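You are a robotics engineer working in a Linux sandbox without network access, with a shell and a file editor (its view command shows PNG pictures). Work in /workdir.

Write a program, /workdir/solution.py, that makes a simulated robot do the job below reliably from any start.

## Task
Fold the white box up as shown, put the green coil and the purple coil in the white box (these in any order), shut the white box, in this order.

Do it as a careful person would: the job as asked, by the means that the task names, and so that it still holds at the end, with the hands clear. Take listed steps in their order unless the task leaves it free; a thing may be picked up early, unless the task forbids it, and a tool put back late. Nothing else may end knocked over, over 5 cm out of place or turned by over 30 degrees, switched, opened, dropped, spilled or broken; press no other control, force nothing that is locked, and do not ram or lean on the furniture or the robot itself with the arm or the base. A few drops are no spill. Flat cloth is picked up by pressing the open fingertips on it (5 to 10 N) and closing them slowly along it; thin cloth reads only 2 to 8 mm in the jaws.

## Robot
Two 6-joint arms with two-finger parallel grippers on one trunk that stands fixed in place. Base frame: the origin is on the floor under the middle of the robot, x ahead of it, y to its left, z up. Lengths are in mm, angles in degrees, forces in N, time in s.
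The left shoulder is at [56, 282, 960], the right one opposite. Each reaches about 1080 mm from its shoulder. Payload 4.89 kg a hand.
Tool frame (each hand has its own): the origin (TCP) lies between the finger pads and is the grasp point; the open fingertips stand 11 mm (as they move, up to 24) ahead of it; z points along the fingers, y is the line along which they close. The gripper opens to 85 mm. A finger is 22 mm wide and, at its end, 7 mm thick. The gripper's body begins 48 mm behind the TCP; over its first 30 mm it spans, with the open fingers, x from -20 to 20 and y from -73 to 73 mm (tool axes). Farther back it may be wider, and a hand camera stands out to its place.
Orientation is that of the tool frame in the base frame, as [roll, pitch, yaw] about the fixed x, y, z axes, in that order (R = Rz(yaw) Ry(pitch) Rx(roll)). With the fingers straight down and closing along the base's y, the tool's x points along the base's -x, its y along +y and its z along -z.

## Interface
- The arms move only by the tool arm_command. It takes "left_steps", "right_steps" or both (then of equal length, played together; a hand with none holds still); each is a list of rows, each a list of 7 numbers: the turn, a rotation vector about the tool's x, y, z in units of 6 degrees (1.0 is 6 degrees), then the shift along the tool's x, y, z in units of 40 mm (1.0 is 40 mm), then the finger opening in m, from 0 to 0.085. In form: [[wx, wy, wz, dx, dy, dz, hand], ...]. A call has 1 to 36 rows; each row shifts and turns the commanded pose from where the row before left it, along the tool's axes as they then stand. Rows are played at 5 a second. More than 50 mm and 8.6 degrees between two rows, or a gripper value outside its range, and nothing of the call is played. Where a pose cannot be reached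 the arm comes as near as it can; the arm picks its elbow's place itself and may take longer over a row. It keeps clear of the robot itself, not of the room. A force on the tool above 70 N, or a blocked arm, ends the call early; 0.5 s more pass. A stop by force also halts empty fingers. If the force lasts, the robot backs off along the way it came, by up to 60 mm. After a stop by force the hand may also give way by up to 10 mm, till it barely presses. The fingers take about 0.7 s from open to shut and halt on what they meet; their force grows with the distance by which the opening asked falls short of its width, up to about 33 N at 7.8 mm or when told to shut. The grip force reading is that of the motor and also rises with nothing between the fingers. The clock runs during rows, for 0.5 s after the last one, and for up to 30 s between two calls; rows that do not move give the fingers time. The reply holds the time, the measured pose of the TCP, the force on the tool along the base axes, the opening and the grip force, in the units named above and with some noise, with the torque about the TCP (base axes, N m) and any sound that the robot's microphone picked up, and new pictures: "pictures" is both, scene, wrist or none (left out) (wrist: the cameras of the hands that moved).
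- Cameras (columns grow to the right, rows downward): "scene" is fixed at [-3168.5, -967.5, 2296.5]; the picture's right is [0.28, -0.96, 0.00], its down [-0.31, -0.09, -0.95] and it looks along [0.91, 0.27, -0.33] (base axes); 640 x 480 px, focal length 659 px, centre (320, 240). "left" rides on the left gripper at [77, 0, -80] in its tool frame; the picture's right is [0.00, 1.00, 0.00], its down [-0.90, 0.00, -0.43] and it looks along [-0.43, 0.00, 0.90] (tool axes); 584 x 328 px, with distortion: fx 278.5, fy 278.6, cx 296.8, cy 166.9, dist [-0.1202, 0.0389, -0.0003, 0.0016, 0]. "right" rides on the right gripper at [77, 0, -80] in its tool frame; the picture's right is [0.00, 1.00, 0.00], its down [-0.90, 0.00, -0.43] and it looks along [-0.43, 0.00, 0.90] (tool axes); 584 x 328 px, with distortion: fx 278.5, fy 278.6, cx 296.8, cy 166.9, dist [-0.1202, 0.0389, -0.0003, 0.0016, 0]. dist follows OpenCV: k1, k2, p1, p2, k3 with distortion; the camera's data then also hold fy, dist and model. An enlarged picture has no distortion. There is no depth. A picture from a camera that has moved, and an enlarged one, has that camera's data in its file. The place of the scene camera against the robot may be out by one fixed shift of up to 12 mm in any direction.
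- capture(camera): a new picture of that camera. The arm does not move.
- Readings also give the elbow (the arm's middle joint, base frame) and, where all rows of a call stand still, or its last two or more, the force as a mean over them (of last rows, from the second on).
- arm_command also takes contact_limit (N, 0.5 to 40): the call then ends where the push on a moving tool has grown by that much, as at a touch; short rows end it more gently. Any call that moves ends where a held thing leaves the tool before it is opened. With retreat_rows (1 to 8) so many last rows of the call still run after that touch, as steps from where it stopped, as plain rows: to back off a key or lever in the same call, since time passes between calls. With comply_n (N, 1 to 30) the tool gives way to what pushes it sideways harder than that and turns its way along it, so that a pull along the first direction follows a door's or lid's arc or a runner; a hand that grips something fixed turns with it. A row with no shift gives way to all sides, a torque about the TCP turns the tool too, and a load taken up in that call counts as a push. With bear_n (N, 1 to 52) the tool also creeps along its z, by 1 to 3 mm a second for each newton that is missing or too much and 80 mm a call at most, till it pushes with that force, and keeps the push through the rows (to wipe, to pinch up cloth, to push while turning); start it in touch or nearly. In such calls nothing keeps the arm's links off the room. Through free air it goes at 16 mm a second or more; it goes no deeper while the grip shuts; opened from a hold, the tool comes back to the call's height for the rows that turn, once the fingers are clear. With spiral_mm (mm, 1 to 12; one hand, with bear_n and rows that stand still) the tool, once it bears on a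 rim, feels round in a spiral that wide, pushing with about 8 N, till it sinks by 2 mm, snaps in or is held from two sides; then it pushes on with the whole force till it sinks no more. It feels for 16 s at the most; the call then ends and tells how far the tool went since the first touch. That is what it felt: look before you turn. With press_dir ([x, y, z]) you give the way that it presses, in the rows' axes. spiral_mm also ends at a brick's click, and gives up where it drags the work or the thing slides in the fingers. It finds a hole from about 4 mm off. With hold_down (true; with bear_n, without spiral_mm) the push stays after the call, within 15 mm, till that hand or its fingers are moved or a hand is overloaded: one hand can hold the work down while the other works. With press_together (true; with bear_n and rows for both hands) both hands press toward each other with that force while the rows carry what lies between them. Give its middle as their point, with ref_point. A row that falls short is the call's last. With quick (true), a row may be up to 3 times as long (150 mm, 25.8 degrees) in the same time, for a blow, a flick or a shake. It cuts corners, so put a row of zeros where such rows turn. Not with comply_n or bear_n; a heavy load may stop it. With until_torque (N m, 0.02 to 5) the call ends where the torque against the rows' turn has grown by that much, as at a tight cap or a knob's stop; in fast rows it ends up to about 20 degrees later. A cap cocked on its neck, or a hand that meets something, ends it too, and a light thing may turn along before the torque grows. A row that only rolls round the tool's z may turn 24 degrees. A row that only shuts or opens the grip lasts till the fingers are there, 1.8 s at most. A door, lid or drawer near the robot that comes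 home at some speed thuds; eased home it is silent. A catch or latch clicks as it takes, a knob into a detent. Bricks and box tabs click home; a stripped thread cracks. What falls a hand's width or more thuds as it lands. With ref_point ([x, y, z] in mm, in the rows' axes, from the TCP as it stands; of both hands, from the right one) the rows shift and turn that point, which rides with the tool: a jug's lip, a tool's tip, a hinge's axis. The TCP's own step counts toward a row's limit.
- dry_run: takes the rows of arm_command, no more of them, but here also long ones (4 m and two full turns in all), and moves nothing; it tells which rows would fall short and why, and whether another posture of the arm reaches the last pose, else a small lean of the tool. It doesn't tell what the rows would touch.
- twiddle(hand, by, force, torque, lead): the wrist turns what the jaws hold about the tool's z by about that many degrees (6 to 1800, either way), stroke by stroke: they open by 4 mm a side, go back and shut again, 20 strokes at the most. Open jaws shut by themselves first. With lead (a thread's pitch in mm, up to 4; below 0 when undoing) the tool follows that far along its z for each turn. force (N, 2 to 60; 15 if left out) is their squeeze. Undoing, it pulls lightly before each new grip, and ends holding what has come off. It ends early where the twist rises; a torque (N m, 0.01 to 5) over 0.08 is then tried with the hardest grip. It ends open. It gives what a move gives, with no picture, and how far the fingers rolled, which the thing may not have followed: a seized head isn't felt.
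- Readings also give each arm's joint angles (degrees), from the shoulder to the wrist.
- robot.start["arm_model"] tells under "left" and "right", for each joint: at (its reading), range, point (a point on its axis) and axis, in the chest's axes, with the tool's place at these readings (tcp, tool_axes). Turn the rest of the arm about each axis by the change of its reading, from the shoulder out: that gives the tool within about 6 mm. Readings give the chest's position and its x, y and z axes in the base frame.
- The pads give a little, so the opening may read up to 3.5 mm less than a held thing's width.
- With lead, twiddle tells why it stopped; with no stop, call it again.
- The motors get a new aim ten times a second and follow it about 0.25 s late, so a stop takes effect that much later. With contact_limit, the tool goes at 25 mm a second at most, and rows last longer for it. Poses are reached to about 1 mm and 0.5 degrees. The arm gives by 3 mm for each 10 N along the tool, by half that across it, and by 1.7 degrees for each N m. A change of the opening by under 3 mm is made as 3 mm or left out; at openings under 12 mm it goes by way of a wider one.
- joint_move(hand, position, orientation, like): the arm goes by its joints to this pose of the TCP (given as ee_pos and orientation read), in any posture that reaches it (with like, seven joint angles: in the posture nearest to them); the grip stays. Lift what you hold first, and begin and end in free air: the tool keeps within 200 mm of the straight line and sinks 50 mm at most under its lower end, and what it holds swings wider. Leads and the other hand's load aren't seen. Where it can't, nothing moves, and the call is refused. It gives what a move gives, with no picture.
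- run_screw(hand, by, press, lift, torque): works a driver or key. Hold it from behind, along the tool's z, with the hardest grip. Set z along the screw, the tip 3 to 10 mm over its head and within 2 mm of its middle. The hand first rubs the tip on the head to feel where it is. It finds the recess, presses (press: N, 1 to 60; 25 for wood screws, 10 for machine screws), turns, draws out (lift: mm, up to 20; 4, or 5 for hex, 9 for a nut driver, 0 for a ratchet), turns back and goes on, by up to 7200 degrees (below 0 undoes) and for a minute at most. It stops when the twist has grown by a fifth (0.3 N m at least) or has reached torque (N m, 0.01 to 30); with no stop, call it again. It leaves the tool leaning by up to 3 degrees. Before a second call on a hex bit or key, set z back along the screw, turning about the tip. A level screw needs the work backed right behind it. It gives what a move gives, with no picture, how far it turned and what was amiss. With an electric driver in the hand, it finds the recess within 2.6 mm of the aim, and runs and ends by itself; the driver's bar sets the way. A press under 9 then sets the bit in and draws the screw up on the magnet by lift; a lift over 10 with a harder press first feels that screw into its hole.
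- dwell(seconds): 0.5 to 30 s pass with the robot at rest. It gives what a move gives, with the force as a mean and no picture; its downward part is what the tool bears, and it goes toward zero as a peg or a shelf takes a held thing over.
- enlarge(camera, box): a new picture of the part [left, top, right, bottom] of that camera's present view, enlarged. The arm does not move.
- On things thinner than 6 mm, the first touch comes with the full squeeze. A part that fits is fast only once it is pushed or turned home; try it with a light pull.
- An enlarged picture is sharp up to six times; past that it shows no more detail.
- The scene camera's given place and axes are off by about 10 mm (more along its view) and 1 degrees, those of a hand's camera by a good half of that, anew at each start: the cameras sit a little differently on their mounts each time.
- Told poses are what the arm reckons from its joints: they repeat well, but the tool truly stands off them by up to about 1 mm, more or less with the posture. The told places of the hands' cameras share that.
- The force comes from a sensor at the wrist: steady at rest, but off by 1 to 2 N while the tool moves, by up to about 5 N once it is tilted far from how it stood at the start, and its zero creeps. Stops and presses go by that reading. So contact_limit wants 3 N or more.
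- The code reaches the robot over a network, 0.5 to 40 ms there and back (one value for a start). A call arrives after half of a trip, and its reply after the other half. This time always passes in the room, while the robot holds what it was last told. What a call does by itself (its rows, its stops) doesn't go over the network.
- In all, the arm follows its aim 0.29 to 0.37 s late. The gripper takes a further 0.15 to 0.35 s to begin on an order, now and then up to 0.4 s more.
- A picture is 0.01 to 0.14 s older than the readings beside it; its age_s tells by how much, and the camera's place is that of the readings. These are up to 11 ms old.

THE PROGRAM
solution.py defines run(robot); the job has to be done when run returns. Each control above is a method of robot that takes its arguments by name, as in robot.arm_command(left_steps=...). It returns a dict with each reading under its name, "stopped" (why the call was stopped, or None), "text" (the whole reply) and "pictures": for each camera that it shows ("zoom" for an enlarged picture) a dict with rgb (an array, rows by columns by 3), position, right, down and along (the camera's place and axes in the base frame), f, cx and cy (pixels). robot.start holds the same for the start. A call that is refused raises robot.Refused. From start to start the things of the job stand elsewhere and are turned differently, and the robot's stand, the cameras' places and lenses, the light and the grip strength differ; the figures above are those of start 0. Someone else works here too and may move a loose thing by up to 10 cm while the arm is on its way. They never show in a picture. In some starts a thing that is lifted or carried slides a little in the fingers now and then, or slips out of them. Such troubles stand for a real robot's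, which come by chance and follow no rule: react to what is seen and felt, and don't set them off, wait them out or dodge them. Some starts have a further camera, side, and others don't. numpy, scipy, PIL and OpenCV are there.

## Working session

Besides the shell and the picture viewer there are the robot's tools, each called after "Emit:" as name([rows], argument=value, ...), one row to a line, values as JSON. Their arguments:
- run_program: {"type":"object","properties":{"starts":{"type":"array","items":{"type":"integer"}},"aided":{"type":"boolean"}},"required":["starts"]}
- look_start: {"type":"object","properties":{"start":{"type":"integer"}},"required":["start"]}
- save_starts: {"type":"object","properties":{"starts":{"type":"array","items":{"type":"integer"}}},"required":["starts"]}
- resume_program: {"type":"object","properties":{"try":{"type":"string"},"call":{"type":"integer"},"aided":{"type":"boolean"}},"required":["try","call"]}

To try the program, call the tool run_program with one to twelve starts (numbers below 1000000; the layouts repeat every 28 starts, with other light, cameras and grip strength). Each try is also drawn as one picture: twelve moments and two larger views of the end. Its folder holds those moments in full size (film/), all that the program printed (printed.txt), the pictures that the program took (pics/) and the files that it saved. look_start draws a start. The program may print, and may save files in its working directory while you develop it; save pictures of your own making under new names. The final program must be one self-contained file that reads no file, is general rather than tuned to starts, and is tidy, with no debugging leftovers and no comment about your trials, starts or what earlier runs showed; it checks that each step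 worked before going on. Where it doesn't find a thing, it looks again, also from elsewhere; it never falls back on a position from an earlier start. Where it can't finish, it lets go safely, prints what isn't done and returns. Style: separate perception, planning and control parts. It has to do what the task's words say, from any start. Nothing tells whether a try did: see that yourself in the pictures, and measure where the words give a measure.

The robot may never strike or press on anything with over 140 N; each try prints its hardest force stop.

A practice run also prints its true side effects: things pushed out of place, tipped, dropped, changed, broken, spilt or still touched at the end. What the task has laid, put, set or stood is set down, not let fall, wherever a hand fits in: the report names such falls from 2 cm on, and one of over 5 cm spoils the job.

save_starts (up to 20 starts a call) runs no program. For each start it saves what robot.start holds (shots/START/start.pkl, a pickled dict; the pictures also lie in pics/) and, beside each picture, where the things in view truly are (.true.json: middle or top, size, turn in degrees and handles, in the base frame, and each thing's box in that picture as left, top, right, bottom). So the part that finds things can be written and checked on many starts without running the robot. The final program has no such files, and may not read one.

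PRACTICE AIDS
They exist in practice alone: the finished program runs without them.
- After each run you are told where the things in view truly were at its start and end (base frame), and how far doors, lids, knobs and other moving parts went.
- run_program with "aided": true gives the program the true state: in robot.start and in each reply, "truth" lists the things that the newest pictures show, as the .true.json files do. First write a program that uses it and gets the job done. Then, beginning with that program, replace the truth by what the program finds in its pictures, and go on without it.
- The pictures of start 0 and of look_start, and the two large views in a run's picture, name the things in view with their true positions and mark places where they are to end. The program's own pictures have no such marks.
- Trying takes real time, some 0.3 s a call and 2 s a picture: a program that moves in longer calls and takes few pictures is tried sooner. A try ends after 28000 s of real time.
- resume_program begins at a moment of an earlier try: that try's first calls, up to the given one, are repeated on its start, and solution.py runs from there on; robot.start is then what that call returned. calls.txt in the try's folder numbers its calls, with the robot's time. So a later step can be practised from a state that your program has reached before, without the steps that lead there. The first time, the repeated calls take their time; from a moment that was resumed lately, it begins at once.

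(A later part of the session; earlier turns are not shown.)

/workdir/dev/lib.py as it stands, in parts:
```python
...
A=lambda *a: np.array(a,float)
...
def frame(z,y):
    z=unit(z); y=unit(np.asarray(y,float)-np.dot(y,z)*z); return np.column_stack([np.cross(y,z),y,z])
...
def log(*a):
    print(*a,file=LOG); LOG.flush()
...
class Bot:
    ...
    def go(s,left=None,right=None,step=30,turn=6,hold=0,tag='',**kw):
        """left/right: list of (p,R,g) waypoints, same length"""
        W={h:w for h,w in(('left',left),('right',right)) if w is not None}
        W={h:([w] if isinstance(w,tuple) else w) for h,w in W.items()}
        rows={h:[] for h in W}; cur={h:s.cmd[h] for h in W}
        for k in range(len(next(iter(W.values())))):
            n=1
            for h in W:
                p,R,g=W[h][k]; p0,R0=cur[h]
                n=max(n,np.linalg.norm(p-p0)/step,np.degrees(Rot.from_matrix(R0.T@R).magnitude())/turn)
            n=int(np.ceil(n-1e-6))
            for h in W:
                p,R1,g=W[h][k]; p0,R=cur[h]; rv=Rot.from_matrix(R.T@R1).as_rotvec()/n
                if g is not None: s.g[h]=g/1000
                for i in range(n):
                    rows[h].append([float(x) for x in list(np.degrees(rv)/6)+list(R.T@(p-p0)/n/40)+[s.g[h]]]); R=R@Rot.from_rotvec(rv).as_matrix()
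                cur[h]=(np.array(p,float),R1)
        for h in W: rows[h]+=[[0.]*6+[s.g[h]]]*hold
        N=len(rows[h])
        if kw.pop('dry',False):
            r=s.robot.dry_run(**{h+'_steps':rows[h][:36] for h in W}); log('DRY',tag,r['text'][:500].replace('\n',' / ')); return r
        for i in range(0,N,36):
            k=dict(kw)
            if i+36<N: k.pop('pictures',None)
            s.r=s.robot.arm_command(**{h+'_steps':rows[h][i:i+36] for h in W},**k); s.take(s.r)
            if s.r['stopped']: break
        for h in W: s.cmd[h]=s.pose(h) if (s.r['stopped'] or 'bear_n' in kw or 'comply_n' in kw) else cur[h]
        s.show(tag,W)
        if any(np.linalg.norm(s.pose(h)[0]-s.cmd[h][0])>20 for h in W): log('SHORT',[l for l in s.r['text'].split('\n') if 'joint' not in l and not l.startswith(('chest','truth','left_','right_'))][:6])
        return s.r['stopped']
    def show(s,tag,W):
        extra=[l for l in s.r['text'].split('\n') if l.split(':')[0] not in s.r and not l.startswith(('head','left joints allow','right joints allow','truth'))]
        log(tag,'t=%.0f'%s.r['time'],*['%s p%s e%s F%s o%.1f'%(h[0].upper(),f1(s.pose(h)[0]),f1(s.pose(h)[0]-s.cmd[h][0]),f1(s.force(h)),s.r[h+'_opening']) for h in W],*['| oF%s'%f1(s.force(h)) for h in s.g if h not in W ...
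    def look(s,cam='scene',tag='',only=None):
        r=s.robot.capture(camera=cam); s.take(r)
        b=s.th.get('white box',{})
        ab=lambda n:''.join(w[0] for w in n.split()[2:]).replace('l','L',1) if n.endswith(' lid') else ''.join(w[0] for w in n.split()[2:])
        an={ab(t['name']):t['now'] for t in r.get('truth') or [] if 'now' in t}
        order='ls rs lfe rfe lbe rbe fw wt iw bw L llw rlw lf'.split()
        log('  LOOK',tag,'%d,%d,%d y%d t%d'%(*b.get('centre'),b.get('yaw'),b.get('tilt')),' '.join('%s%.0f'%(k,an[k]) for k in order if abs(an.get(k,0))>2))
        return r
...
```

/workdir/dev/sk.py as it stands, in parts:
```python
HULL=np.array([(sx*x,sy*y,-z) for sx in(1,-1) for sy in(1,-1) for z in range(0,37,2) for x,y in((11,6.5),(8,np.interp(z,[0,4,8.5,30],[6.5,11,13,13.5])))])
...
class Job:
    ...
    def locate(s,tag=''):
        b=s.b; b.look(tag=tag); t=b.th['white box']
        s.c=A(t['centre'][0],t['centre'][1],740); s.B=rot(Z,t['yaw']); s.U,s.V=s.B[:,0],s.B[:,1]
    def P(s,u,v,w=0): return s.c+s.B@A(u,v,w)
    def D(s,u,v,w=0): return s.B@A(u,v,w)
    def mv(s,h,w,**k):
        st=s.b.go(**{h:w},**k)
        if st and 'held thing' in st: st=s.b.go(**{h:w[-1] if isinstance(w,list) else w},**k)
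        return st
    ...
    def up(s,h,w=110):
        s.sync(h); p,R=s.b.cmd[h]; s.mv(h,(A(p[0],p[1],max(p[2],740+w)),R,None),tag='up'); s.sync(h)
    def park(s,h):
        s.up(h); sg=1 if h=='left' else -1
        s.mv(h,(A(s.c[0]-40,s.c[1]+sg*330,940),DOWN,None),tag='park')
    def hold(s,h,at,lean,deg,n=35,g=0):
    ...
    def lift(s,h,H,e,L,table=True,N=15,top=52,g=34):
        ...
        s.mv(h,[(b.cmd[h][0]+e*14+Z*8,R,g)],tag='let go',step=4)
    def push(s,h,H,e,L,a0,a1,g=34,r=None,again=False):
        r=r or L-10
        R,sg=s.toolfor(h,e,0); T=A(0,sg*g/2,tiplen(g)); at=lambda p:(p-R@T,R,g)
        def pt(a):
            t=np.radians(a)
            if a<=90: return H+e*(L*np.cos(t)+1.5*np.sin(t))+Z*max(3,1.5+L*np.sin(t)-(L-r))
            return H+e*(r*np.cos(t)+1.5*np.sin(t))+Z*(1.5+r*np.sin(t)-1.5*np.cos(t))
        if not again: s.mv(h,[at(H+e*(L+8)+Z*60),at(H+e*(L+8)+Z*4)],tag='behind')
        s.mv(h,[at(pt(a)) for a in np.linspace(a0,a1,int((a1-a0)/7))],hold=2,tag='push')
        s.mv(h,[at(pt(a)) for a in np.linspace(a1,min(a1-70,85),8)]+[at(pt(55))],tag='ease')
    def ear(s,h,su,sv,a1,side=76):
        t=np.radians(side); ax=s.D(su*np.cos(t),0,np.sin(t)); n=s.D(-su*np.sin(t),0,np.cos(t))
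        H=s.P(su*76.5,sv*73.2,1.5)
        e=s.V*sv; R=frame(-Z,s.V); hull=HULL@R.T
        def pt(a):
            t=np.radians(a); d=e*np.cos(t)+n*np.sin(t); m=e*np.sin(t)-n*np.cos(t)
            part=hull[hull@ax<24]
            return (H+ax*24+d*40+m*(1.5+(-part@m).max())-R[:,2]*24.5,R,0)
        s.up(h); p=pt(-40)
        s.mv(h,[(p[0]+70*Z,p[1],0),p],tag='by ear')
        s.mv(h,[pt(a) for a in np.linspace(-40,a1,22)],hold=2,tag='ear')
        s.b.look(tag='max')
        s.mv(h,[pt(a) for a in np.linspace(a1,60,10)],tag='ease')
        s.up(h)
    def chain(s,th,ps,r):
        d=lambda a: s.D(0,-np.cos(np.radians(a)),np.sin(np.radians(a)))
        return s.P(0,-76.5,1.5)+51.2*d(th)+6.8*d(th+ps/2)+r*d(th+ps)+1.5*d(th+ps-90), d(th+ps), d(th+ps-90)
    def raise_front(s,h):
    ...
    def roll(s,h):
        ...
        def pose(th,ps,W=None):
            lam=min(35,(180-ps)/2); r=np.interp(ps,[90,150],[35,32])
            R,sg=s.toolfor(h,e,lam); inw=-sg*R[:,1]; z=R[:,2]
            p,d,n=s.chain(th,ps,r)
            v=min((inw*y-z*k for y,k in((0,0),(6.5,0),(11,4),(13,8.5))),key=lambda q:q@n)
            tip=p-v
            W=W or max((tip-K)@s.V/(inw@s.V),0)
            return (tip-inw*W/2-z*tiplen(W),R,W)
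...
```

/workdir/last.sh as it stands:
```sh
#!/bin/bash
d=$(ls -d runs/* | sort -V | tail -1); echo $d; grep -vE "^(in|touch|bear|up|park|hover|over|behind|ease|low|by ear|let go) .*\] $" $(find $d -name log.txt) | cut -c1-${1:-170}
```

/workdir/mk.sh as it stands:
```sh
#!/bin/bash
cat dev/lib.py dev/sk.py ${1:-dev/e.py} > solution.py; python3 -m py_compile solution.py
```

```bash
cd /workdir; sed -n 92,100p runs/016_start2/calls.txt; grep -n "t=18[0-9]" runs/016_start2/log.txt | cut -c1-60
cat > dev/e.py <<'E'
def run(robot):
    j=Job(robot); j.locate(); s=j; h='right'; su,sv=-1,-1
    t=np.radians(72); ax=s.D(su*np.cos(t),0,np.sin(t)); n=s.D(-su*np.sin(t),0,np.cos(t))
    H=s.P(su*76.5,sv*73.2,1.5)
    e=s.V*sv; R=frame(-ax,s.V); hull=HULL@R.T
    def pt(a,side=1):
        t=np.radians(a); d=e*np.cos(t)+n*np.sin(t); m=side*(e*np.sin(t)-n*np.cos(t))
        return (H+ax*12+d*44+m*(1.5+(-hull@m).max())-R[:,2]*24.5,R,0)
    p=pt(60); s.mv(h,[(p[0]+70*Z,p[1],0),p],tag='by ear')
    def cyc(a,dw):
        s.mv(h,[pt(x) for x in np.linspace(60,a,10)],hold=2,tag='ear'); s.b.look(tag='max')
        if dw:
            s.b.r=robot.dwell(seconds=dw); s.b.show('dwell',[h])
        s.mv(h,[pt(x) for x in np.linspace(a,60,10)],tag='ease'); s.b.look(tag='res')
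    cyc(158,0); cyc(158,30); cyc(158,30); cyc(158,0)
    robot.dwell(seconds=30); s.b.look(tag='later')
    s.up(h); p=pt(120,-1); s.mv(h,[(p[0]+70*Z,p[1],0),p],tag='by ear')
    for a in (85,75,65):
        s.mv(h,[pt(x,-1) for x in np.linspace(120,a,6)],hold=2,tag='rev'); s.b.look(tag='min')
        s.mv(h,[pt(x,-1) for x in np.linspace(a,120,6)],tag='ease'); s.b.look(tag='res')
    s.up(h); p=pt(50); s.mv(h,[(p[0]+70*Z,p[1],0),p],tag='by ear')
    cyc(100,0); cyc(120,0)
E
./mk.sh
```

```text
92 174.9 s arm_command
93 177.6 s arm_command
94 183.1 s arm_command
95 183.1 s capture
96 185.9 s arm_command
97 187.0 s arm_command
98 187.0 s capture
99 187.9 s arm_command
100 190.0 s arm_command
12:ear t=183 R p[612.0, 42.8, 795.1] e[0.4, 0.2, -0.3] F[0.7
14:ease t=186 R p[609.4, -28.1, 795.8] e[-0.2, 0.5, 0.6] F[0
15:up t=187 R p[610.1, -27.9, 849.1] e[0.7, 0.2, -0.9] F[0.0
17:up t=188 R p[609.6, -28.3, 850.1] e[-0.5, -0.4, 0.1] F[0.
```

Emit:
resume_program(try="016_start2", call=98, aided=true)

```text
start 2: the program ran to its end; ended at 335 s after 46 calls; force stops 0; side effects: strap box is still touched; picture: runs/018_start2/film.png
truly, at the start (base frame, mm): white box middle [804.0, 107.0, 741.0], turned -2.0 degrees; coil middle [717.0, -217.0, 752.0], turned 16.0 degrees; white box inside top [804.0, 109.0, 743.0], turned -2.0 degrees; coil middle [910.0, -164.0, 752.0], turned 82.0 degrees; white box left lid wing middle [720.0, 312.0, 741.0], turned to 0.0 degrees (shut 90.0, open 0.0); white box left back ear middle [706.0, 212.0, 741.0], turned to 0.0 degrees (shut 90.0, open 0.0); white box left side middle [702.0, 111.0, 741.0], turned to -0.0 degrees (shut 90.0, open 0.0); white box lid middle [812.0, 306.0, 741.0], turned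 to 0.0 degrees (shut 90.0, open 0.0); white box back wall middle [808.0, 209.0, 741.0], turned to -0.0 degrees (shut 90.0, open 0.0); white box lid flap middle [815.0, 398.0, 741.0], turned to 0.0 degrees (shut 90.0, open 0.0); white box left front ear middle [699.0, 8.0, 741.0], turned to -0.0 degrees (shut 90.0, open 0.0); white box right lid wing middle [903.0, 306.0, 741.0], turned to 0.0 degrees (shut 90.0, open 0.0); white box right back ear middle [910.0, 205.0, 741.0], turned to 0.0 degrees (shut 90.0, open 0.0); white box inner wall middle [798.0, -53.0, 741.0], turned to 0.0 degrees (shut 90.0, open 0.0); white box wall top middle [799.0, -24.0, 741.0], turned to -0.0 degrees (shut 90.0, open 0.0)
truly, at the end (base frame, mm): white box middle [672.0, 81.0, 741.0], turned -2.0 degrees; coil middle [717.0, -217.0, 752.0], turned 16.0 degrees; white box inside top [672.0, 82.0, 743.0], turned -2.0 degrees; coil middle [910.0, -164.0, 752.0], turned 82.0 degrees; white box left front ear middle [612.0, 12.0, 775.0], turned to 94.1 degrees (shut 90.0, open 0.0); white box left back ear middle [617.0, 159.0, 775.0], turned to 84.3 degrees (shut 90.0, open 0.0); white box back wall middle [676.0, 183.0, 741.0], turned to 0.0 degrees (shut 90.0, open 0.0); white box front wall middle [669.0, -22.0, 742.0], turned to 0.0 degrees (shut 90.0, open 0.0); white box right back ear middle [733.0, 155.0, 775.0], turned to 84.3 degrees (shut 90.0, open 0.0); white box wall top middle [668.0, -50.0, 742.0], turned to -0.0 degrees (shut 90.0, open 0.0); white box inner wall middle [667.0, -79.0, 742.0], turned to -0.0 degrees (shut 90.0, open 0.0); white box left side middle [587.0, 84.0, 766.0], turned to 70.0 degrees (shut 90.0, open 0.0); white box right side middle [757.0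, 78.0, 766.0], turned to 70.5 degrees (shut 90.0, open 0.0); white box right front ear middle [727.0, 2.0, 775.0], turned to 82.9 degrees (shut 90.0, open 0.0); white box lid middle [679.0, 280.0, 741.0], turned to -0.0 degrees (shut 90.0, open 0.0); white box left lid wing middle [588.0, 286.0, 742.0], turned to 0.0 degrees (shut 90.0, open 0.0)
truly, parts that move: white box left lid wing turns from 90 (shut) to 0 (open) degrees: 0 at the start, 0 to 0 on the way, 0 at the end; white box left back ear turns from 90 (shut) to 0 (open) degrees: 0 at the start, 0 to 84.3 on the way, 84.3 at the end; white box left side turns from 90 (shut) to 0 (open) degrees: -0 at the start, -0 to 72.3 on the way, 70 at the end; white box lid turns from 90 (shut) to 0 (open) degrees: 0 at the start, 0 to 0 on the way, -0 at the end; white box back wall turns from 90 (shut) to 0 (open) degrees: -0 at the start, -0 to -0 on the way, 0 at the end; white box lid flap turns from 90 (shut) to 0 (open) degrees: 0 at the start, 0 to 0 on the way, 0 at the end; white box left front ear turns from 90 (shut) to 0 (open) degrees: -0 at the start, -1.2 to 157.9 on the way, 94.1 at the end; white box right lid wing turns from 90 (shut) to 0 (open) degrees: 0 at the start, 0 to 0 on the way, 0 at the end
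```

```bash
cd /workdir; ./last.sh 100
```

```text
runs/018_start2
  LOOK  671,81,741 y-1 t0 ls70 rs70 lfe83 rfe83 lbe84
ear t=192 R p[610.7, 44.5, 785.0] e[-0.0, 0.2, -0.4] F[0.4, 0.4, 0.6] o0.0 | oF[-5.2, 0.7, 35.9] 
  LOOK max 671,81,741 y-2 t0 ls70 rs70 lfe157 rfe83 lbe84
  LOOK res 671,81,741 y-2 t0 ls70 rs70 lfe87 rfe83 lbe84
ear t=198 R p[610.5, 44.1, 784.8] e[-0.2, -0.2, -0.6] F[0.8, 0.4, 0.6] o0.0 | oF[-4.5, 0.5, 36.0] 
  LOOK max 671,81,741 y-2 t0 ls70 rs70 lfe157 rfe83 lbe84
dwell t=229 R p[610.6, 43.9, 784.8] e[-0.1, -0.4, -0.6] F[0.2, 0.2, 0.7] o0.0 | oF[-2.8, 0.2, 35.5] 
  LOOK res 672,81,741 y-2 t0 ls70 rs70 lfe94 rfe83 lbe84
ear t=234 R p[610.8, 43.8, 785.0] e[0.1, -0.5, -0.4] F[0.6, 0.4, 0.7] o0.0 | oF[-2.4, 0.0, 35.5] 
  LOOK max 672,81,741 y-2 t0 ls70 rs70 lfe157 rfe83 lbe84
dwell t=265 R p[610.9, 43.7, 785.0] e[0.2, -0.6, -0.4] F[0.9, 0.3, 0.7] o0.0 | oF[-1.3, -0.3, 35.1] 
  LOOK res 672,81,741 y-2 t0 ls70 rs70 lfe94 rfe83 lbe84
ear t=271 R p[610.5, 44.0, 784.9] e[-0.2, -0.3, -0.5] F[0.7, 0.5, 1.0] o0.0 | oF[-1.3, -0.3, 35.0] 
  LOOK max 672,81,741 y-2 t0 ls70 rs70 lfe158 rfe83 lbe84
  LOOK res 672,81,741 y-2 t0 ls70 rs70 lfe94 rfe83 lbe84
  LOOK later 672,81,741 y-2 t0 ls70 rs70 lfe94 rfe83 lbe84
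rev t=310 R p[625.4, 20.9, 790.6] e[0.3, 0.6, 0.4] F[0.0, 0.7, 0.0] o0.0 | oF[-0.7, -0.2, 34.7] 
  LOOK min 672,81,741 y-2 t0 ls70 rs70 lfe85 rfe83 lbe84
  LOOK res 672,81,741 y-2 t0 ls70 rs70 lfe85 rfe83 lbe84
rev t=314 R p[627.0, 13.8, 790.9] e[0.5, 0.6, 0.2] F[0.1, 0.7, 0.2] o0.0 | oF[-0.6, -0.1, 34.5] 
  LOOK min 672,81,741 y-2 t0 ls70 rs70 lfe76 rfe83 lbe84
  LOOK res 672,81,741 y-2 t0 ls70 rs70 lfe76 rfe83 lbe84
rev t=318 R p[626.8, 6.5, 790.8] e[0.1, 1.0, 0.0] F[-0.3, 1.2, 0.5] o0.0 | oF[-0.7, -0.4, 34.7] 
  LOOK min 672,81,741 y-2 t0 ls70 rs70 lfe67 rfe83 lbe84
  LOOK res 672,81,741 y-2 t0 ls70 rs70 lfe76 rfe83 lbe84
ear t=327 R p[625.2, -0.1, 790.7] e[-0.5, -0.4, 0.2] F[-0.5, 0.3, 0.0] o0.0 | oF[-0.1, 1.8, 34.6] 
  LOOK max 672,81,741 y-2 t0 ls70 rs70 lfe98 rfe83 lbe84
  LOOK res 672,81,741 y-2 t0 ls70 rs70 lfe94 rfe83 lbe84
ear t=332 R p[625.8, 15.9, 790.6] e[-0.7, 0.2, -0.0] F[-0.2, -0.2, 0.5] o0.0 | oF[0.0, 1.5, 34.6] 
  LOOK max 672,81,741 y-2 t0 ls70 rs70 lfe118 rfe83 lbe84
  LOOK res 672,81,741 y-2 t0 ls70 rs70 lfe94 rfe83 lbe84
```

```bash
cd /workdir
python3 - <<'E'
s=open('dev/sk.py').read()
s=s.replace("def push(s,h,H,e,L,a0,a1,g=34,r=None,again=False):","def push(s,h,H,e,L,a0,a1,g=34,r=None,again=False,dwell=8):")
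s=s.replace("""hold=2,tag='push')
""","""hold=2,tag='push')
        if dwell: s.robot.dwell(seconds=dwell); s.b.look(tag='max')
""")
i=s.index("    def ear("); k=s.index("    def chain(")
s=s[:i]+'''    def ear(s,h,su,sv,a1,side=88):
        t=np.radians(side); ax=s.D(su*np.cos(t),0,np.sin(t)); n=s.D(-su*np.sin(t),0,np.cos(t))
        H=s.P(su*76.5,sv*73.2,1.5)
        e=s.V*sv
        def pt(a):
            t=np.radians(a); d=e*np.cos(t)+n*np.sin(t); m=e*np.sin(t)-n*np.cos(t)
            R=frame(-Z-m*np.interp(a,[60,120],[0,.14]),s.V); hull=HULL@R.T
            return (H+ax*13+d*42+m*(1.5+(-hull@m).max())-R[:,2]*24.5,R,0)
        s.up(h); p=pt(-45)
        s.mv(h,[(p[0]+70*Z,p[1],0),p],tag='by ear')
        s.mv(h,[pt(a) for a in np.linspace(-45,a1,22)],hold=2,tag='ear')
        s.mv(h,[pt(a) for a in np.linspace(a1,60,10)],tag='ease')
        s.up(h)
'''+s[k:]
open('dev/sk.py','w').write(s)
s=open('dev/lib.py').read()
s=s.replace("        if any(np.linalg.norm(s.pose(h)[0]-s.cmd[h][0])>20 for h in W): log('SHORT',[l for l in s.r['text'].split('\\n') if 'joint' not in l and not l.startswith(('chest','truth','left_','right_'))][:6])\n","")
open('dev/lib.py','w').write(s)
open('dev/e.py','w').write('''def run(robot):
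    j=Job(robot); j.locate()
    for su in (1,-1):
        j.hold('right',j.P(-su*20,-20),-j.V,35)
        e=j.U*su
        j.lift('left',j.P(su*76.5,0),e,51.5,table=su>0); j.locate('lifted')
        j.push('left',j.P(su*76.5,45),e,51.5,20,156)
        j.up('left'); j.locate('side')
    j.hold('right',j.P(0,-20),-j.V,35,15)
    j.ear('left',1,1,162)
    j.ear('left',-1,1,162); j.locate('ear')
    j.up('right'); j.park('right')
    j.hold('left',j.P(0,20),j.V,30)
    j.ear('right',1,-1,162)
    j.ear('right',-1,-1,162); j.locate('ear')
    j.lift('right',j.P(0,-131.2),-j.V,53.8); j.locate('lifted')
    j.raise_front('right'); j.locate('raised')
    j.roll('right'); j.locate('rolled')
''')
E
./mk.sh
```

```text
(no output)
```

Emit:
resume_program(try="013_start2", call=15, aided=true)

```text
start 2: the program ran to its end; ended at 242 s after 117 calls; force stops 0; side effects: strap box is still touched; picture: runs/019_start2/film.png
truly, at the start (base frame, mm): white box middle [804.0, 107.0, 741.0], turned -2.0 degrees; coil middle [717.0, -217.0, 752.0], turned 16.0 degrees; white box inside top [804.0, 109.0, 743.0], turned -2.0 degrees; coil middle [910.0, -164.0, 752.0], turned 82.0 degrees; white box left lid wing middle [720.0, 312.0, 741.0], turned to 0.0 degrees (shut 90.0, open 0.0); white box left back ear middle [706.0, 212.0, 741.0], turned to 0.0 degrees (shut 90.0, open 0.0); white box left side middle [702.0, 111.0, 741.0], turned to -0.0 degrees (shut 90.0, open 0.0); white box lid middle [812.0, 306.0, 741.0], turned to 0.0 degrees (shut 90.0, open 0.0); white box back wall middle [808.0, 209.0, 741.0], turned to -0.0 degrees (shut 90.0, open 0.0); white box lid flap middle [815.0, 398.0, 741.0], turned to 0.0 degrees (shut 90.0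, open 0.0); white box left front ear middle [699.0, 8.0, 741.0], turned to -0.0 degrees (shut 90.0, open 0.0); white box right lid wing middle [903.0, 306.0, 741.0], turned to 0.0 degrees (shut 90.0, open 0.0); white box right back ear middle [910.0, 205.0, 741.0], turned to 0.0 degrees (shut 90.0, open 0.0); white box inner wall middle [798.0, -53.0, 741.0], turned to 0.0 degrees (shut 90.0, open 0.0); white box wall top middle [799.0, -24.0, 741.0], turned to -0.0 degrees (shut 90.0, open 0.0)
truly, at the end (base frame, mm): white box middle [672.0, 81.0, 741.0], turned -1.0 degrees; coil middle [717.0, -217.0, 752.0], turned 16.0 degrees; white box inside top [672.0, 82.0, 743.0], turned -1.0 degrees; coil middle [910.0, -164.0, 752.0], turned 82.0 degrees; white box right back ear middle [723.0, 156.0, 768.0], turned to 83.6 degrees (shut 90.0, open 0.0); white box left back ear middle [625.0, 158.0, 768.0], turned to 84.1 degrees (shut 90.0, open 0.0); white box back wall middle [674.0, 183.0, 741.0], turned to 0.0 degrees (shut 90.0, open 0.0); white box right side middle [750.0, 79.0, 767.0], turned to 87.2 degrees (shut 90.0, open 0.0); white box left side middle [594.0, 83.0, 767.0], turned to 87.7 degrees (shut 90.0, open 0.0); white box inner wall middle [670.0, -7.0, 801.0], turned to 70.0 degrees (shut 90.0, open 0.0); white box wall top middle [669.0, -28.0, 785.0], turned to 27.6 degrees (shut 90.0, open 0.0); white box right front ear middle [719.0, 4.0, 768.0], turned to 85.2 degrees (shut 90.0, open 0.0); white box left front ear middle [622.0, 6.0, 768.0], turned to 85.6 degrees (shut 90.0, open 0.0); white box front wall middle [670.0, -12.0, 762.0], turned to 52.2 degrees (shut 90.0, open 0.0); white box lid middle [677.0, 280.0, 741.0], turned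 to -0.0 degrees (shut 90.0, open 0.0); white box right lid wing middle [768.0, 281.0, 742.0], turned to 0.0 degrees (shut 90.0, open 0.0)
truly, parts that move: white box left lid wing turns from 90 (shut) to 0 (open) degrees: 0 at the start, 0 to 0 on the way, 0 at the end; white box left back ear turns from 90 (shut) to 0 (open) degrees: 0 at the start, -42.8 to 159.8 on the way, 84.1 at the end; white box left side turns from 90 (shut) to 0 (open) degrees: -0 at the start, -1.4 to 150.3 on the way, 87.7 at the end; white box lid turns from 90 (shut) to 0 (open) degrees: 0 at the start, 0 to 0 on the way, -0 at the end; white box back wall turns from 90 (shut) to 0 (open) degrees: -0 at the start, -0 to -0 on the way, 0 at the end; white box lid flap turns from 90 (shut) to 0 (open) degrees: 0 at the start, 0 to 0 on the way, 0 at the end; white box left front ear turns from 90 (shut) to 0 (open) degrees: -0 at the start, -42.8 to 161.7 on the way, 85.6 at the end; white box right lid wing turns from 90 (shut) to 0 (open) degrees: 0 at the start, 0 to 0 on the way, 0 at the end
```

```bash
cd /workdir; ./last.sh 150 | grep -vE "^(ear|raise|lift) "
```

```text
runs/019_start2
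  LOOK  665,81,742 y-1 t0 
touch t=38 L p[786.7, 79.4, 766.1] e[0.0, 0.0, 0.0] F[0.5, 0.2, 1.4] o34.0 | oF[-8.7, -2.8, 33.9] stopped in row 6 (left hand): the force on the tool 
  LOOK lifted 665,81,741 y0 t0 rs23
push t=55 L p[690.3, 126.9, 790.1] e[3.1, -0.0, 6.8] F[4.9, -0.1, 11.6] o34.7 | oF[-7.6, -2.1, 33.5] 
  LOOK max 665,81,741 y0 t0 rs147 rfe-28 rbe-28
  LOOK side 665,81,741 y0 t0 rs87 rfe-13 rbe-13
  LOOK lifted 669,81,741 y-1 t0 ls24 rs86 rfe-13 rbe-13
push t=98 L p[645.8, 127.0, 788.2] e[-1.8, -0.3, 4.9] F[-7.0, 1.2, 13.2] o35.6 | oF[2.4, -0.9, 33.4] 
  LOOK max 669,81,741 y-1 t0 ls150 rs86 lfe-43 rfe-13 lbe-43 rbe-13
  LOOK side 669,81,741 y-1 t0 ls89 rs86 lfe-21 rfe-13 lbe-21 rbe-13
  LOOK ear 670,81,741 y-1 t0 ls84 rs82 lfe-21 rfe-13 lbe84 rbe84
  LOOK ear 671,80,741 y-1 t0 ls84 rs82 lfe85 rfe84 lbe84 rbe84
touch t=187 R p[668.4, -98.7, 765.0] e[0.0, 0.0, 0.0] F[-0.9, -0.1, 1.8] o34.0 | oF[-2.9, -0.2, 35.1] stopped in row 7 (right hand): the force on the 
  LOOK lifted 671,81,741 y-1 t0 ls84 rs82 lfe85 rfe84 lbe84 rbe84 iw17
  LOOK  672,81,741 y-1 t0 ls84 rs82 lfe85 rfe84 lbe84 rbe84 fw2 wt7 iw31
  LOOK  672,81,741 y-1 t0 ls84 rs82 lfe85 rfe84 lbe84 rbe84 fw30 wt10 iw34
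  LOOK  672,81,741 y-1 t0 ls84 rs82 lfe85 rfe84 lbe84 rbe84 fw60 wt9 iw33
  LOOK  672,81,741 y-1 t0 ls84 rs82 lfe91 rfe91 lbe84 rbe84 fw91 wt10 iw34
  LOOK  672,81,741 y-1 t0 ls84 rs82 lfe101 rfe98 lbe84 rbe84 fw91 wt16 iw44
  LOOK  672,81,741 y-1 t0 ls84 rs82 lfe85 rfe84 lbe84 rbe84 fw40 wt2 iw20
  LOOK raised 672,81,741 y-1 t0 ls84 rs82 lfe85 rfe84 lbe84 rbe84 fw40 wt2 iw20
W0 50.428154821884576
roll90 t=224 R p[670.5, 10.9, 803.5] e[-0.3, -0.6, 1.6] F[-0.5, -3.4, 2.4] o51.3 | oF[-1.8, 2.0, 34.9] 
  LOOK  672,81,741 y-1 t0 ls83 rs82 lfe104 rfe100 lbe84 rbe84 fw92 wt35 iw50
roll110 t=226 R p[670.3, 10.2, 792.9] e[-0.5, -0.2, 2.7] F[0.0, -2.0, 5.9] o49.2 | oF[-1.5, 1.9, 34.6] 
  LOOK  672,81,741 y-1 t0 ls83 rs82 lfe99 rfe97 lbe84 rbe84 fw91 wt30 iw72
roll130 t=228 R p[670.7, 10.8, 791.3] e[0.0, 0.0, 0.0] F[-0.5, -0.8, 2.4] o38.0 | oF[-1.7, 2.0, 34.8] stopped in row 7 (right hand): the held thing le
roll130 t=230 R p[670.5, 10.2, 789.9] e[-0.3, 0.0, 1.3] F[-0.9, -0.6, 3.5] o38.0 | oF[-1.5, 1.8, 34.8] 
  LOOK  672,81,741 y-1 t0 ls84 rs84 lfe92 rfe92 lbe84 rbe84 fw90 wt33 iw93
roll150 t=232 R p[670.6, 10.9, 789.9] e[-0.2, 1.5, 2.4] F[-2.0, 0.2, 6.8] o29.2 | oF[-1.3, 1.6, 34.6] 
  LOOK  672,81,741 y-1 t0 ls85 rs85 lfe90 rfe90 lbe84 rbe84 fw89 wt34 iw107
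roll165 t=234 R p[670.7, 10.0, 788.4] e[-0.0, 1.2, 2.1] F[-0.4, 2.2, 4.4] o21.6 | oF[-1.3, 1.4, 34.6] 
  LOOK  672,81,741 y-1 t0 ls86 rs86 lfe90 rfe90 lbe84 rbe84 fw89 wt41 iw115
roll176 t=236 R p[670.8, 9.0, 786.3] e[0.1, 0.8, 0.6] F[-0.1, 0.5, 3.3] o13.6 | oF[-1.2, 1.1, 34.6] 
  LOOK  672,81,741 y-1 t0 ls87 rs87 lfe90 rfe90 lbe84 rbe84 fw90 wt48 iw122
squeeze t=238 R p[670.6, 7.6, 785.6] e[-0.1, -0.3, 0.1] F[2.9, -0.1, 1.6] o9.2 | oF[-1.5, 1.3, 34.8] 
  LOOK  672,81,741 y-1 t0 ls88 rs88 lfe90 rfe90 lbe84 rbe84 fw90 wt58 iw121
open t=240 R p[670.3, 8.7, 785.3] e[-0.4, 0.8, -0.2] F[-1.0, 1.6, 1.6] o30.4 | oF[-1.4, 1.3, 34.6] 
  LOOK  672,81,741 y-1 t0 ls88 rs88 lfe90 rfe90 lbe84 rbe84 fw89 wt46 iw113
  LOOK rolled 672,81,741 y-1 t0 ls88 rs87 lfe86 rfe85 lbe84 rbe84 fw52 wt28 iw70
```

```bash
cd /workdir; tail -12 runs/019_start2/log.txt | cut -c1-330; tail -12 runs/019_start2/calls.txt; python3 - <<'E'
import pickle
d=pickle.load(open('shots/2/start.pkl','rb')); print(d.keys())
import json
t=json.load(open('shots/2/pics/000_scene.true.json'))
for x in t:
    if 'wall' in x['name']: print(x)
E
```

```text
roll150 t=232 R p[670.6, 10.9, 789.9] e[-0.2, 1.5, 2.4] F[-2.0, 0.2, 6.8] o29.2 | oF[-1.3, 1.6, 34.6] 
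  LOOK  672,81,741 y-1 t0 ls85 rs85 lfe90 rfe90 lbe84 rbe84 fw89 wt34 iw107
roll165 t=234 R p[670.7, 10.0, 788.4] e[-0.0, 1.2, 2.1] F[-0.4, 2.2, 4.4] o21.6 | oF[-1.3, 1.4, 34.6] 
  LOOK  672,81,741 y-1 t0 ls86 rs86 lfe90 rfe90 lbe84 rbe84 fw89 wt41 iw115
roll176 t=236 R p[670.8, 9.0, 786.3] e[0.1, 0.8, 0.6] F[-0.1, 0.5, 3.3] o13.6 | oF[-1.2, 1.1, 34.6] 
  LOOK  672,81,741 y-1 t0 ls87 rs87 lfe90 rfe90 lbe84 rbe84 fw90 wt48 iw122
squeeze t=238 R p[670.6, 7.6, 785.6] e[-0.1, -0.3, 0.1] F[2.9, -0.1, 1.6] o9.2 | oF[-1.5, 1.3, 34.8] 
  LOOK  672,81,741 y-1 t0 ls88 rs88 lfe90 rfe90 lbe84 rbe84 fw90 wt58 iw121
open t=240 R p[670.3, 8.7, 785.3] e[-0.4, 0.8, -0.2] F[-1.0, 1.6, 1.6] o30.4 | oF[-1.4, 1.3, 34.6] 
  LOOK  672,81,741 y-1 t0 ls88 rs88 lfe90 rfe90 lbe84 rbe84 fw89 wt46 iw113
up t=242 R p[670.9, 7.5, 889.9] e[0.6, -1.2, -0.1] F[0.0, -0.3, 0.1] o29.9 | oF[-1.0, 1.3, 34.5] 
  LOOK rolled 672,81,741 y-1 t0 ls88 rs87 lfe86 rfe85 lbe84 rbe84 fw52 wt28 iw70
121 231.6 s arm_command
122 231.7 s capture
123 233.8 s arm_command
124 233.8 s capture
125 235.9 s arm_command
126 235.9 s capture
127 237.8 s arm_command
128 237.9 s capture
129 240.2 s arm_command
130 240.2 s capture
131 241.7 s arm_command
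132 241.8 s capture
dict_keys(['stopped', 'text', 'time', 'left_ee_pos', 'left_orientation', 'left_wrist_force', 'left_ft_torque', 'left_opening', 'left_grip_force', 'left_joint angles', 'left_elbow', 'right_ee_pos', 'right_orientation', 'right_wrist_force', 'right_ft_torque', 'right_opening', 'right_grip_force', 'right_joint angles', 'right_elbow', 'chest position', 'chest axes', 'head pan, tilt', 'pictures', 'arm_model'])Traceback (most recent call last):
  File "<stdin>", line 6, in <module>
TypeError: string indices must be integers, not 'str'
```

```bash
cd /workdir; python3 - <<'E'
from PIL import Image
im=Image.open('runs/019_start2/film.png'); print(im.size); im.crop((640,600,1280,1000)).resize((1280,800),Image.LANCZOS).save('/tmp/a.png')
E
```

```text
(1280, 1000)
```

View /tmp/a.png

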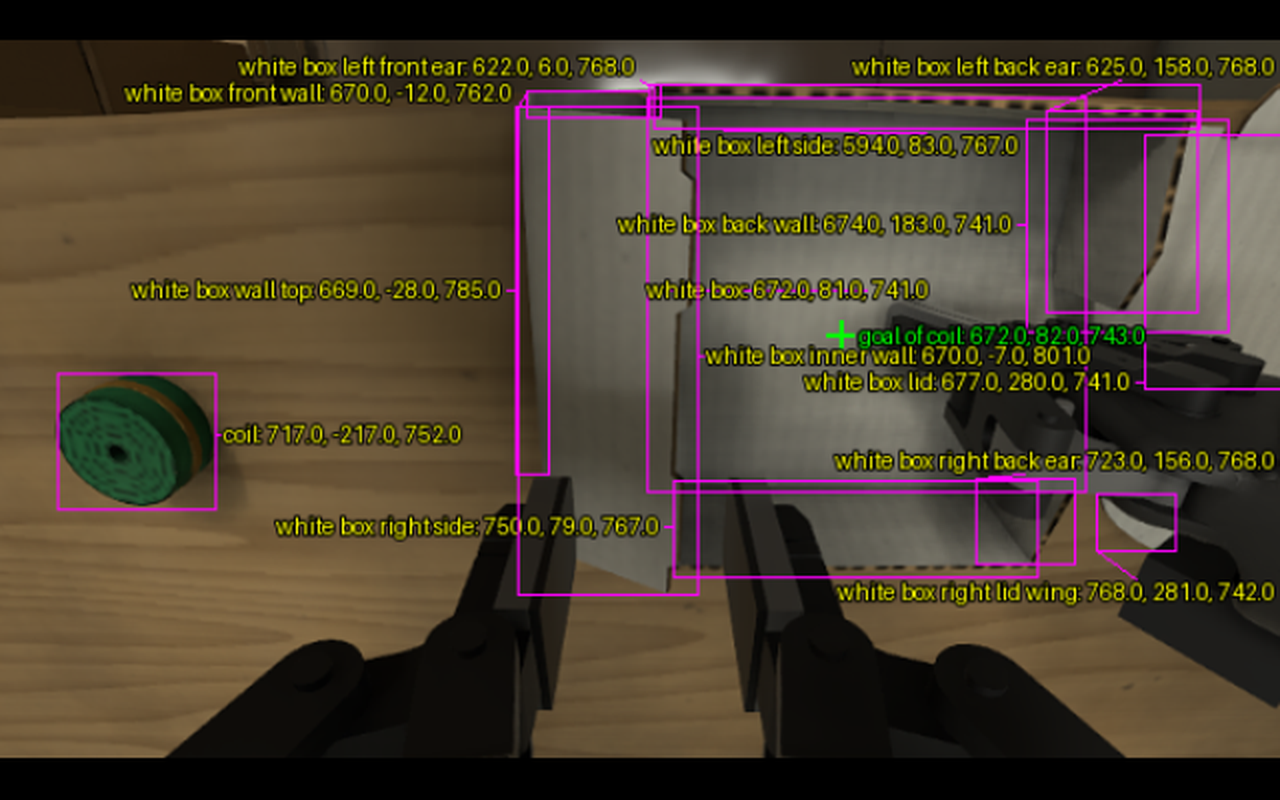

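```bash
cd /workdir; cat > dev/e.py <<'E'
def run(robot):
    j=Job(robot); j.locate(); s=j; b=j.b
    s.up('left',110)
    R=frame(-Z*np.cos(np.radians(40))-s.V*np.sin(np.radians(40))-s.U*.15,s.V); T=R@A(0,0,24.5)
    at=s.P(42,-69,58)
    b.go(left=[(at+40*Z-T,R,0),(at+8*Z-T,R,0)],dry=True)
    s.mv('left',[(at+40*Z-T,R,0),(at+8*Z-T,R,0)],tag='hover '); b.look()
    for n in (5,12,25,40):
        s.mv('left',b.cmd['left']+(0,),tag='press',bear_n=n,hold=8,hold_down=True,press_dir=[float(x) for x in R.T@-Z]); b.look()
    s.mv('right',b.cmd['right']+(0,),hold=5,tag='squeeze'); b.look()
    s.mv('right',b.cmd['right']+(30,),hold=5,tag='open'); b.look()
    s.up('left',110); b.look()
    s.up('right',150); b.look()
    log(b.r['text'][-600:])
E
./mk.sh
```

```text
(no output)
```

Emit:
resume_program(try="019_start2", call=126, aided=true)

```text
start 2: the program ran to its end; ended at 261 s after 22 calls; force stops 0; side effects: none; picture: runs/020_start2/film.png
truly, at the start (base frame, mm): white box middle [804.0, 107.0, 741.0], turned -2.0 degrees; coil middle [717.0, -217.0, 752.0], turned 16.0 degrees; white box inside top [804.0, 109.0, 743.0], turned -2.0 degrees; coil middle [910.0, -164.0, 752.0], turned 82.0 degrees; white box left lid wing middle [720.0, 312.0, 741.0], turned to 0.0 degrees (shut 90.0, open 0.0); white box left back ear middle [706.0, 212.0, 741.0], turned to 0.0 degrees (shut 90.0, open 0.0); white box left side middle [702.0, 111.0, 741.0], turned to -0.0 degrees (shut 90.0, open 0.0); white box lid middle [812.0, 306.0, 741.0], turned to 0.0 degrees (shut 90.0, open 0.0); white box back wall middle [808.0, 209.0, 741.0], turned to -0.0 degrees (shut 90.0, open 0.0); white box lid flap middle [815.0, 398.0, 741.0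], turned to 0.0 degrees (shut 90.0, open 0.0); white box left front ear middle [699.0, 8.0, 741.0], turned to -0.0 degrees (shut 90.0, open 0.0); white box right lid wing middle [903.0, 306.0, 741.0], turned to 0.0 degrees (shut 90.0, open 0.0); white box right back ear middle [910.0, 205.0, 741.0], turned to 0.0 degrees (shut 90.0, open 0.0); white box inner wall middle [798.0, -53.0, 741.0], turned to 0.0 degrees (shut 90.0, open 0.0); white box wall top middle [799.0, -24.0, 741.0], turned to -0.0 degrees (shut 90.0, open 0.0)
truly, at the end (base frame, mm): white box middle [686.0, 70.0, 742.0], turned -14.0 degrees; coil middle [717.0, -217.0, 752.0], turned 16.0 degrees; white box inside top [686.0, 72.0, 743.0], turned -14.0 degrees; coil middle [910.0, -164.0, 752.0], turned 82.0 degrees; white box inner wall middle [665.0, -13.0, 799.0], turned to 71.8 degrees (shut 90.0, open 0.0); white box right front ear middle [715.0, -15.0, 768.0], turned to 85.2 degrees (shut 90.0, open 0.0); white box right side middle [761.0, 51.0, 767.0], turned to 87.2 degrees (shut 90.0, open 0.0); white box wall top middle [660.0, -35.0, 785.0], turned to 31.0 degrees (shut 90.0, open 0.0); white box front wall middle [664.0, -19.0, 762.0], turned to 52.2 degrees (shut 90.0, open 0.0); white box left front ear middle [621.0, 9.0, 768.0], turned to 85.9 degrees (shut 90.0, open 0.0); white box right back ear middle [752.0, 133.0, 768.0], turned to 83.0 degrees (shut 90.0, open 0.0); white box left side middle [611.0, 89.0, 767.0], turned to 88.1 degrees (shut 90.0, open 0.0); white box left back ear middle [657.0, 156.0, 768.0], turned to 83.6 degrees (shut 90.0, open 0.0); white box back wall middle [711.0, 170.0, 742.0], turned to 0.0 degrees (shut 90.0, open 0.0); white box lid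 middle [734.0, 264.0, 742.0], turned to -0.0 degrees (shut 90.0, open 0.0); white box right lid wing middle [824.0, 245.0, 742.0], turned to 0.2 degrees (shut 90.0, open 0.0)
truly, parts that move: white box left lid wing turns from 90 (shut) to 0 (open) degrees: 0 at the start, 0 to 0 on the way, 0 at the end; white box left back ear turns from 90 (shut) to 0 (open) degrees: 0 at the start, -42.8 to 159.8 on the way, 83.6 at the end; white box left side turns from 90 (shut) to 0 (open) degrees: -0 at the start, -1.4 to 150.3 on the way, 88.1 at the end; white box lid turns from 90 (shut) to 0 (open) degrees: 0 at the start, 0 to 0 on the way, -0 at the end; white box back wall turns from 90 (shut) to 0 (open) degrees: -0 at the start, -0.6 to 0.2 on the way, 0 at the end; white box lid flap turns from 90 (shut) to 0 (open) degrees: 0 at the start, 0 to 0 on the way, 0 at the end; white box left front ear turns from 90 (shut) to 0 (open) degrees: -0 at the start, -42.8 to 161.7 on the way, 85.9 at the end; white box right lid wing turns from 90 (shut) to 0 (open) degrees: 0 at the start, 0 to 0.2 on the way, 0.2 at the end
```

```bash
cd /workdir; ./last.sh 300 | head -30
```

```text
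runs/020_start2
  LOOK  672,81,741 y-1 t0 ls87 rs87 lfe90 rfe90 lbe84 rbe84 fw90 wt48 iw122
DRY  every row is in reach
  LOOK  672,79,742 y-1 t0 ls88 rs88 lfe90 rfe90 lbe84 rbe83 fw90 wt48 iw123
press t=243 L p[718.0, 28.3, 818.5] e[0.0, 0.0, 0.0] F[0.3, 3.4, 1.5] o0.0 | oF[0.0, -4.8, 0.5] 
  LOOK  671,80,742 y-1 t0 ls88 rs88 lfe90 rfe90 lbe84 rbe83 fw90 wt50 iw122
press t=245 L p[717.4, 28.6, 801.0] e[0.0, 0.0, 0.0] F[0.2, 4.5, 2.3] o0.0 | oF[-0.2, -4.9, 0.5] 
  LOOK  673,79,742 y-2 t0 ls88 rs88 lfe90 rfe90 lbe84 rbe83 fw90 wt52 iw121
press t=247 L p[717.8, 28.4, 777.9] e[0.0, 0.0, 0.0] F[0.3, 1.1, -1.9] o0.0 | oF[-0.2, -1.2, 1.8] stopped in row 7 (right hand): the held thing left the tool; the comma
press t=250 L p[718.4, 29.7, 765.1] e[0.0, 0.0, 0.0] F[-1.7, 3.2, 18.5] o0.0 | oF[0.8, -2.7, -0.2] 
  LOOK  675,79,741 y-4 t0 ls88 rs88 lfe90 rfe90 lbe84 rbe83 fw90 wt55 iw120
press t=252 L p[718.5, 29.9, 765.1] e[0.0, 0.0, 0.0] F[-8.5, 3.9, 40.2] o0.0 | oF[1.7, -2.7, -0.4] 
  LOOK  676,79,741 y-4 t0 ls88 rs88 lfe90 rfe90 lbe84 rbe83 fw90 wt55 iw120
squeeze t=254 R p[670.0, 6.0, 783.6] e[-0.8, -3.1, -2.9] F[-1.3, -3.5, 0.7] o9.9 | oF[-8.1, 3.9, 40.0] 
  LOOK  676,79,741 y-4 t0 ls88 rs88 lfe90 rfe90 lbe84 rbe83 fw90 wt58 iw121
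open t=257 R p[670.1, 6.7, 783.2] e[-0.7, -2.4, -3.3] F[0.0, -0.1, 0.1] o30.4 | oF[-7.8, 3.6, 40.0] 
  LOOK  676,79,741 y-4 t0 ls88 rs88 lfe90 rfe90 lbe84 rbe83 fw90 wt57 iw119
  LOOK  681,71,742 y-8 t0 ls88 rs88 lfe89 rfe89 lbe84 rbe83 fw88 wt43 iw108
  LOOK  686,70,742 y-14 t0 ls88 rs87 lfe86 rfe85 lbe84 rbe83 fw52 wt31 iw72

left_grip_force: 25.9
left_joint angles: [8.5, 46.2, 0.0, 79.8, 121.5, 49.4, 10.0]
left_elbow: [363.1, 368.1, 1253.8]
right_ee_pos: [669.9, 7.9, 889.9]
right_orientation: [178.8, -0.4, 179.0]
right_wrist_force: [0.1, -0.3, -0.4]
right_ft_torque: [0.05, 0.0, -0.01]
right_opening: 30.4
right_grip_force: 0.2
right_joint angles: [24.3, 39.7, 0.0, 73.7, 113.5, 88.7, 25.3]
```

```bash
cd /workdir; sed -i 's/at=s.P(42,-69,58)/at=s.P(42,-79,58)/; /dry=True/d; /b.r\[.text.\]/d' dev/e.py; ./mk.sh
```

```text
(no output)
```

Emit:
resume_program(try="019_start2", call=126, aided=true)

```text
start 2: the program ran to its end; ended at 258 s after 20 calls; force stops 1, the hardest at 77 N; side effects: none; picture: runs/021_start2/film.png
truly, at the start (base frame, mm): white box middle [804.0, 107.0, 741.0], turned -2.0 degrees; coil middle [717.0, -217.0, 752.0], turned 16.0 degrees; white box inside top [804.0, 109.0, 743.0], turned -2.0 degrees; coil middle [910.0, -164.0, 752.0], turned 82.0 degrees; white box left lid wing middle [720.0, 312.0, 741.0], turned to 0.0 degrees (shut 90.0, open 0.0); white box left back ear middle [706.0, 212.0, 741.0], turned to 0.0 degrees (shut 90.0, open 0.0); white box left side middle [702.0, 111.0, 741.0], turned to -0.0 degrees (shut 90.0, open 0.0); white box lid middle [812.0, 306.0, 741.0], turned to 0.0 degrees (shut 90.0, open 0.0); white box back wall middle [808.0, 209.0, 741.0], turned to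 -0.0 degrees (shut 90.0, open 0.0); white box lid flap middle [815.0, 398.0, 741.0], turned to 0.0 degrees (shut 90.0, open 0.0); white box left front ear middle [699.0, 8.0, 741.0], turned to -0.0 degrees (shut 90.0, open 0.0); white box right lid wing middle [903.0, 306.0, 741.0], turned to 0.0 degrees (shut 90.0, open 0.0); white box right back ear middle [910.0, 205.0, 741.0], turned to 0.0 degrees (shut 90.0, open 0.0); white box inner wall middle [798.0, -53.0, 741.0], turned to 0.0 degrees (shut 90.0, open 0.0); white box wall top middle [799.0, -24.0, 741.0], turned to -0.0 degrees (shut 90.0, open 0.0)
truly, at the end (base frame, mm): white box middle [692.0, 71.0, 742.0], turned -5.0 degrees; coil middle [717.0, -217.0, 752.0], turned 16.0 degrees; white box inside top [692.0, 73.0, 743.0], turned -5.0 degrees; coil middle [910.0, -164.0, 752.0], turned 82.0 degrees; white box inner wall middle [684.0, -15.0, 800.0], turned to 73.3 degrees (shut 90.0, open 0.0); white box right side middle [769.0, 65.0, 767.0], turned to 87.0 degrees (shut 90.0, open 0.0); white box wall top middle [682.0, -37.0, 785.0], turned to 26.3 degrees (shut 90.0, open 0.0); white box front wall middle [684.0, -21.0, 762.0], turned to 52.1 degrees (shut 90.0, open 0.0); white box right back ear middle [748.0, 146.0, 768.0], turned to 78.3 degrees (shut 90.0, open 0.0); white box left front ear middle [637.0, 0.0, 768.0], turned to 85.9 degrees (shut 90.0, open 0.0); white box left side middle [615.0, 78.0, 767.0], turned to 88.1 degrees (shut 90.0, open 0.0); white box left back ear middle [650.0, 152.0, 768.0], turned to 83.5 degrees (shut 90.0, open 0.0); white box back wall middle [701.0, 173.0, 742.0], turned to 0.0 degrees (shut 90.0, open 0.0); white box lid middle [709.0, 270.0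, 742.0], turned to -0.0 degrees (shut 90.0, open 0.0); white box right lid wing middle [801.0, 265.0, 742.0], turned to 0.0 degrees (shut 90.0, open 0.0); white box left lid wing middle [618.0, 281.0, 742.0], turned to 0.3 degrees (shut 90.0, open 0.0)
truly, parts that move: white box left lid wing turns from 90 (shut) to 0 (open) degrees: 0 at the start, 0 to 0.3 on the way, 0.3 at the end; white box left back ear turns from 90 (shut) to 0 (open) degrees: 0 at the start, 0 to 84.1 on the way, 83.5 at the end; white box left side turns from 90 (shut) to 0 (open) degrees: -0 at the start, -0 to 88.1 on the way, 88.1 at the end; white box lid turns from 90 (shut) to 0 (open) degrees: 0 at the start, 0 to 1.2 on the way, -0 at the end; white box back wall turns from 90 (shut) to 0 (open) degrees: -0 at the start, -0 to 0.7 on the way, 0 at the end; white box lid flap turns from 90 (shut) to 0 (open) degrees: 0 at the start, 0 to 0 on the way, 0 at the end; white box left front ear turns from 90 (shut) to 0 (open) degrees: -0 at the start, -0 to 89.9 on the way, 85.9 at the end; white box right lid wing turns from 90 (shut) to 0 (open) degrees: 0 at the start, 0 to 0 on the way, 0 at the end
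```

```bash
cd /workdir; ./last.sh 300 | head -30
```

```text
runs/021_start2
  LOOK  672,81,741 y-1 t0 ls87 rs87 lfe90 lbe84 rbe84 fw90 wt48 iw122
hover  t=239 L p[709.8, 48.0, 846.1] e[0.0, 0.0, 0.0] F[4.2, 4.0, -1.2] o0.0 | oF[-3.7, -4.2, -0.9] stopped in row 6 (left hand): the force on the tool passed its limit a
  LOOK  687,58,742 y-5 t0 ls88 rs88 lfe90 lbe84 rbe83 fw89 wt44 iw116
press t=241 L p[707.6, 49.9, 825.1] e[0.0, 0.0, 0.0] F[0.7, -0.1, -0.9] o0.0 | oF[-0.3, -0.4, 0.0] 
  LOOK  689,59,742 y-5 t0 ls88 rs88 lfe90 lbe84 rbe83 fw90 wt46 iw123
press t=244 L p[708.3, 53.0, 780.3] e[0.0, 0.0, 0.0] F[0.5, -0.2, -0.6] o0.0 | oF[0.0, -0.5, 0.0] 
  LOOK  689,59,742 y-5 t0 ls88 rs88 lfe90 lbe84 rbe83 fw90 wt46 iw122
press t=246 L p[709.3, 55.1, 769.6] e[0.0, 0.0, 0.0] F[-4.2, 1.3, 23.1] o0.0 | oF[2.4, 0.2, 0.1] 
  LOOK  690,59,742 y-6 t0 ls88 rs92 lfe90 lbe84 rbe81 fw90 wt47 iw123
press t=249 L p[710.5, 56.0, 767.5] e[0.0, 0.0, 0.0] F[-8.6, -1.9, 40.4] o0.0 | oF[3.3, -0.1, 0.0] 
  LOOK  691,59,742 y-6 t0 ls88 rs92 lfe90 lbe84 rbe80 fw90 wt47 iw123
squeeze t=251 R p[683.8, -14.8, 789.8] e[13.0, -23.9, 3.3] F[3.7, -0.4, 0.0] o10.8 | oF[-8.1, 0.2, 38.3] 
  LOOK  691,59,741 y-6 t0 ls88 rs92 lfe90 lbe84 rbe80 fw90 wt52 iw123
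open t=254 R p[684.0, -13.3, 792.1] e[13.2, -22.4, 5.6] F[0.2, 1.0, 0.9] o29.9 | oF[-6.7, 0.2, 37.7] 
  LOOK  691,59,741 y-6 t0 ls88 rs92 lfe90 lbe84 rbe80 fw89 wt43 iw107
  LOOK  691,55,741 y-6 t0 ls88 rs88 lfe89 lbe84 rbe78 fw87 wt40 iw104
  LOOK  692,71,742 y-5 t0 ls88 rs87 lfe86 lbe84 rbe78 fw52 wt26 iw73
```

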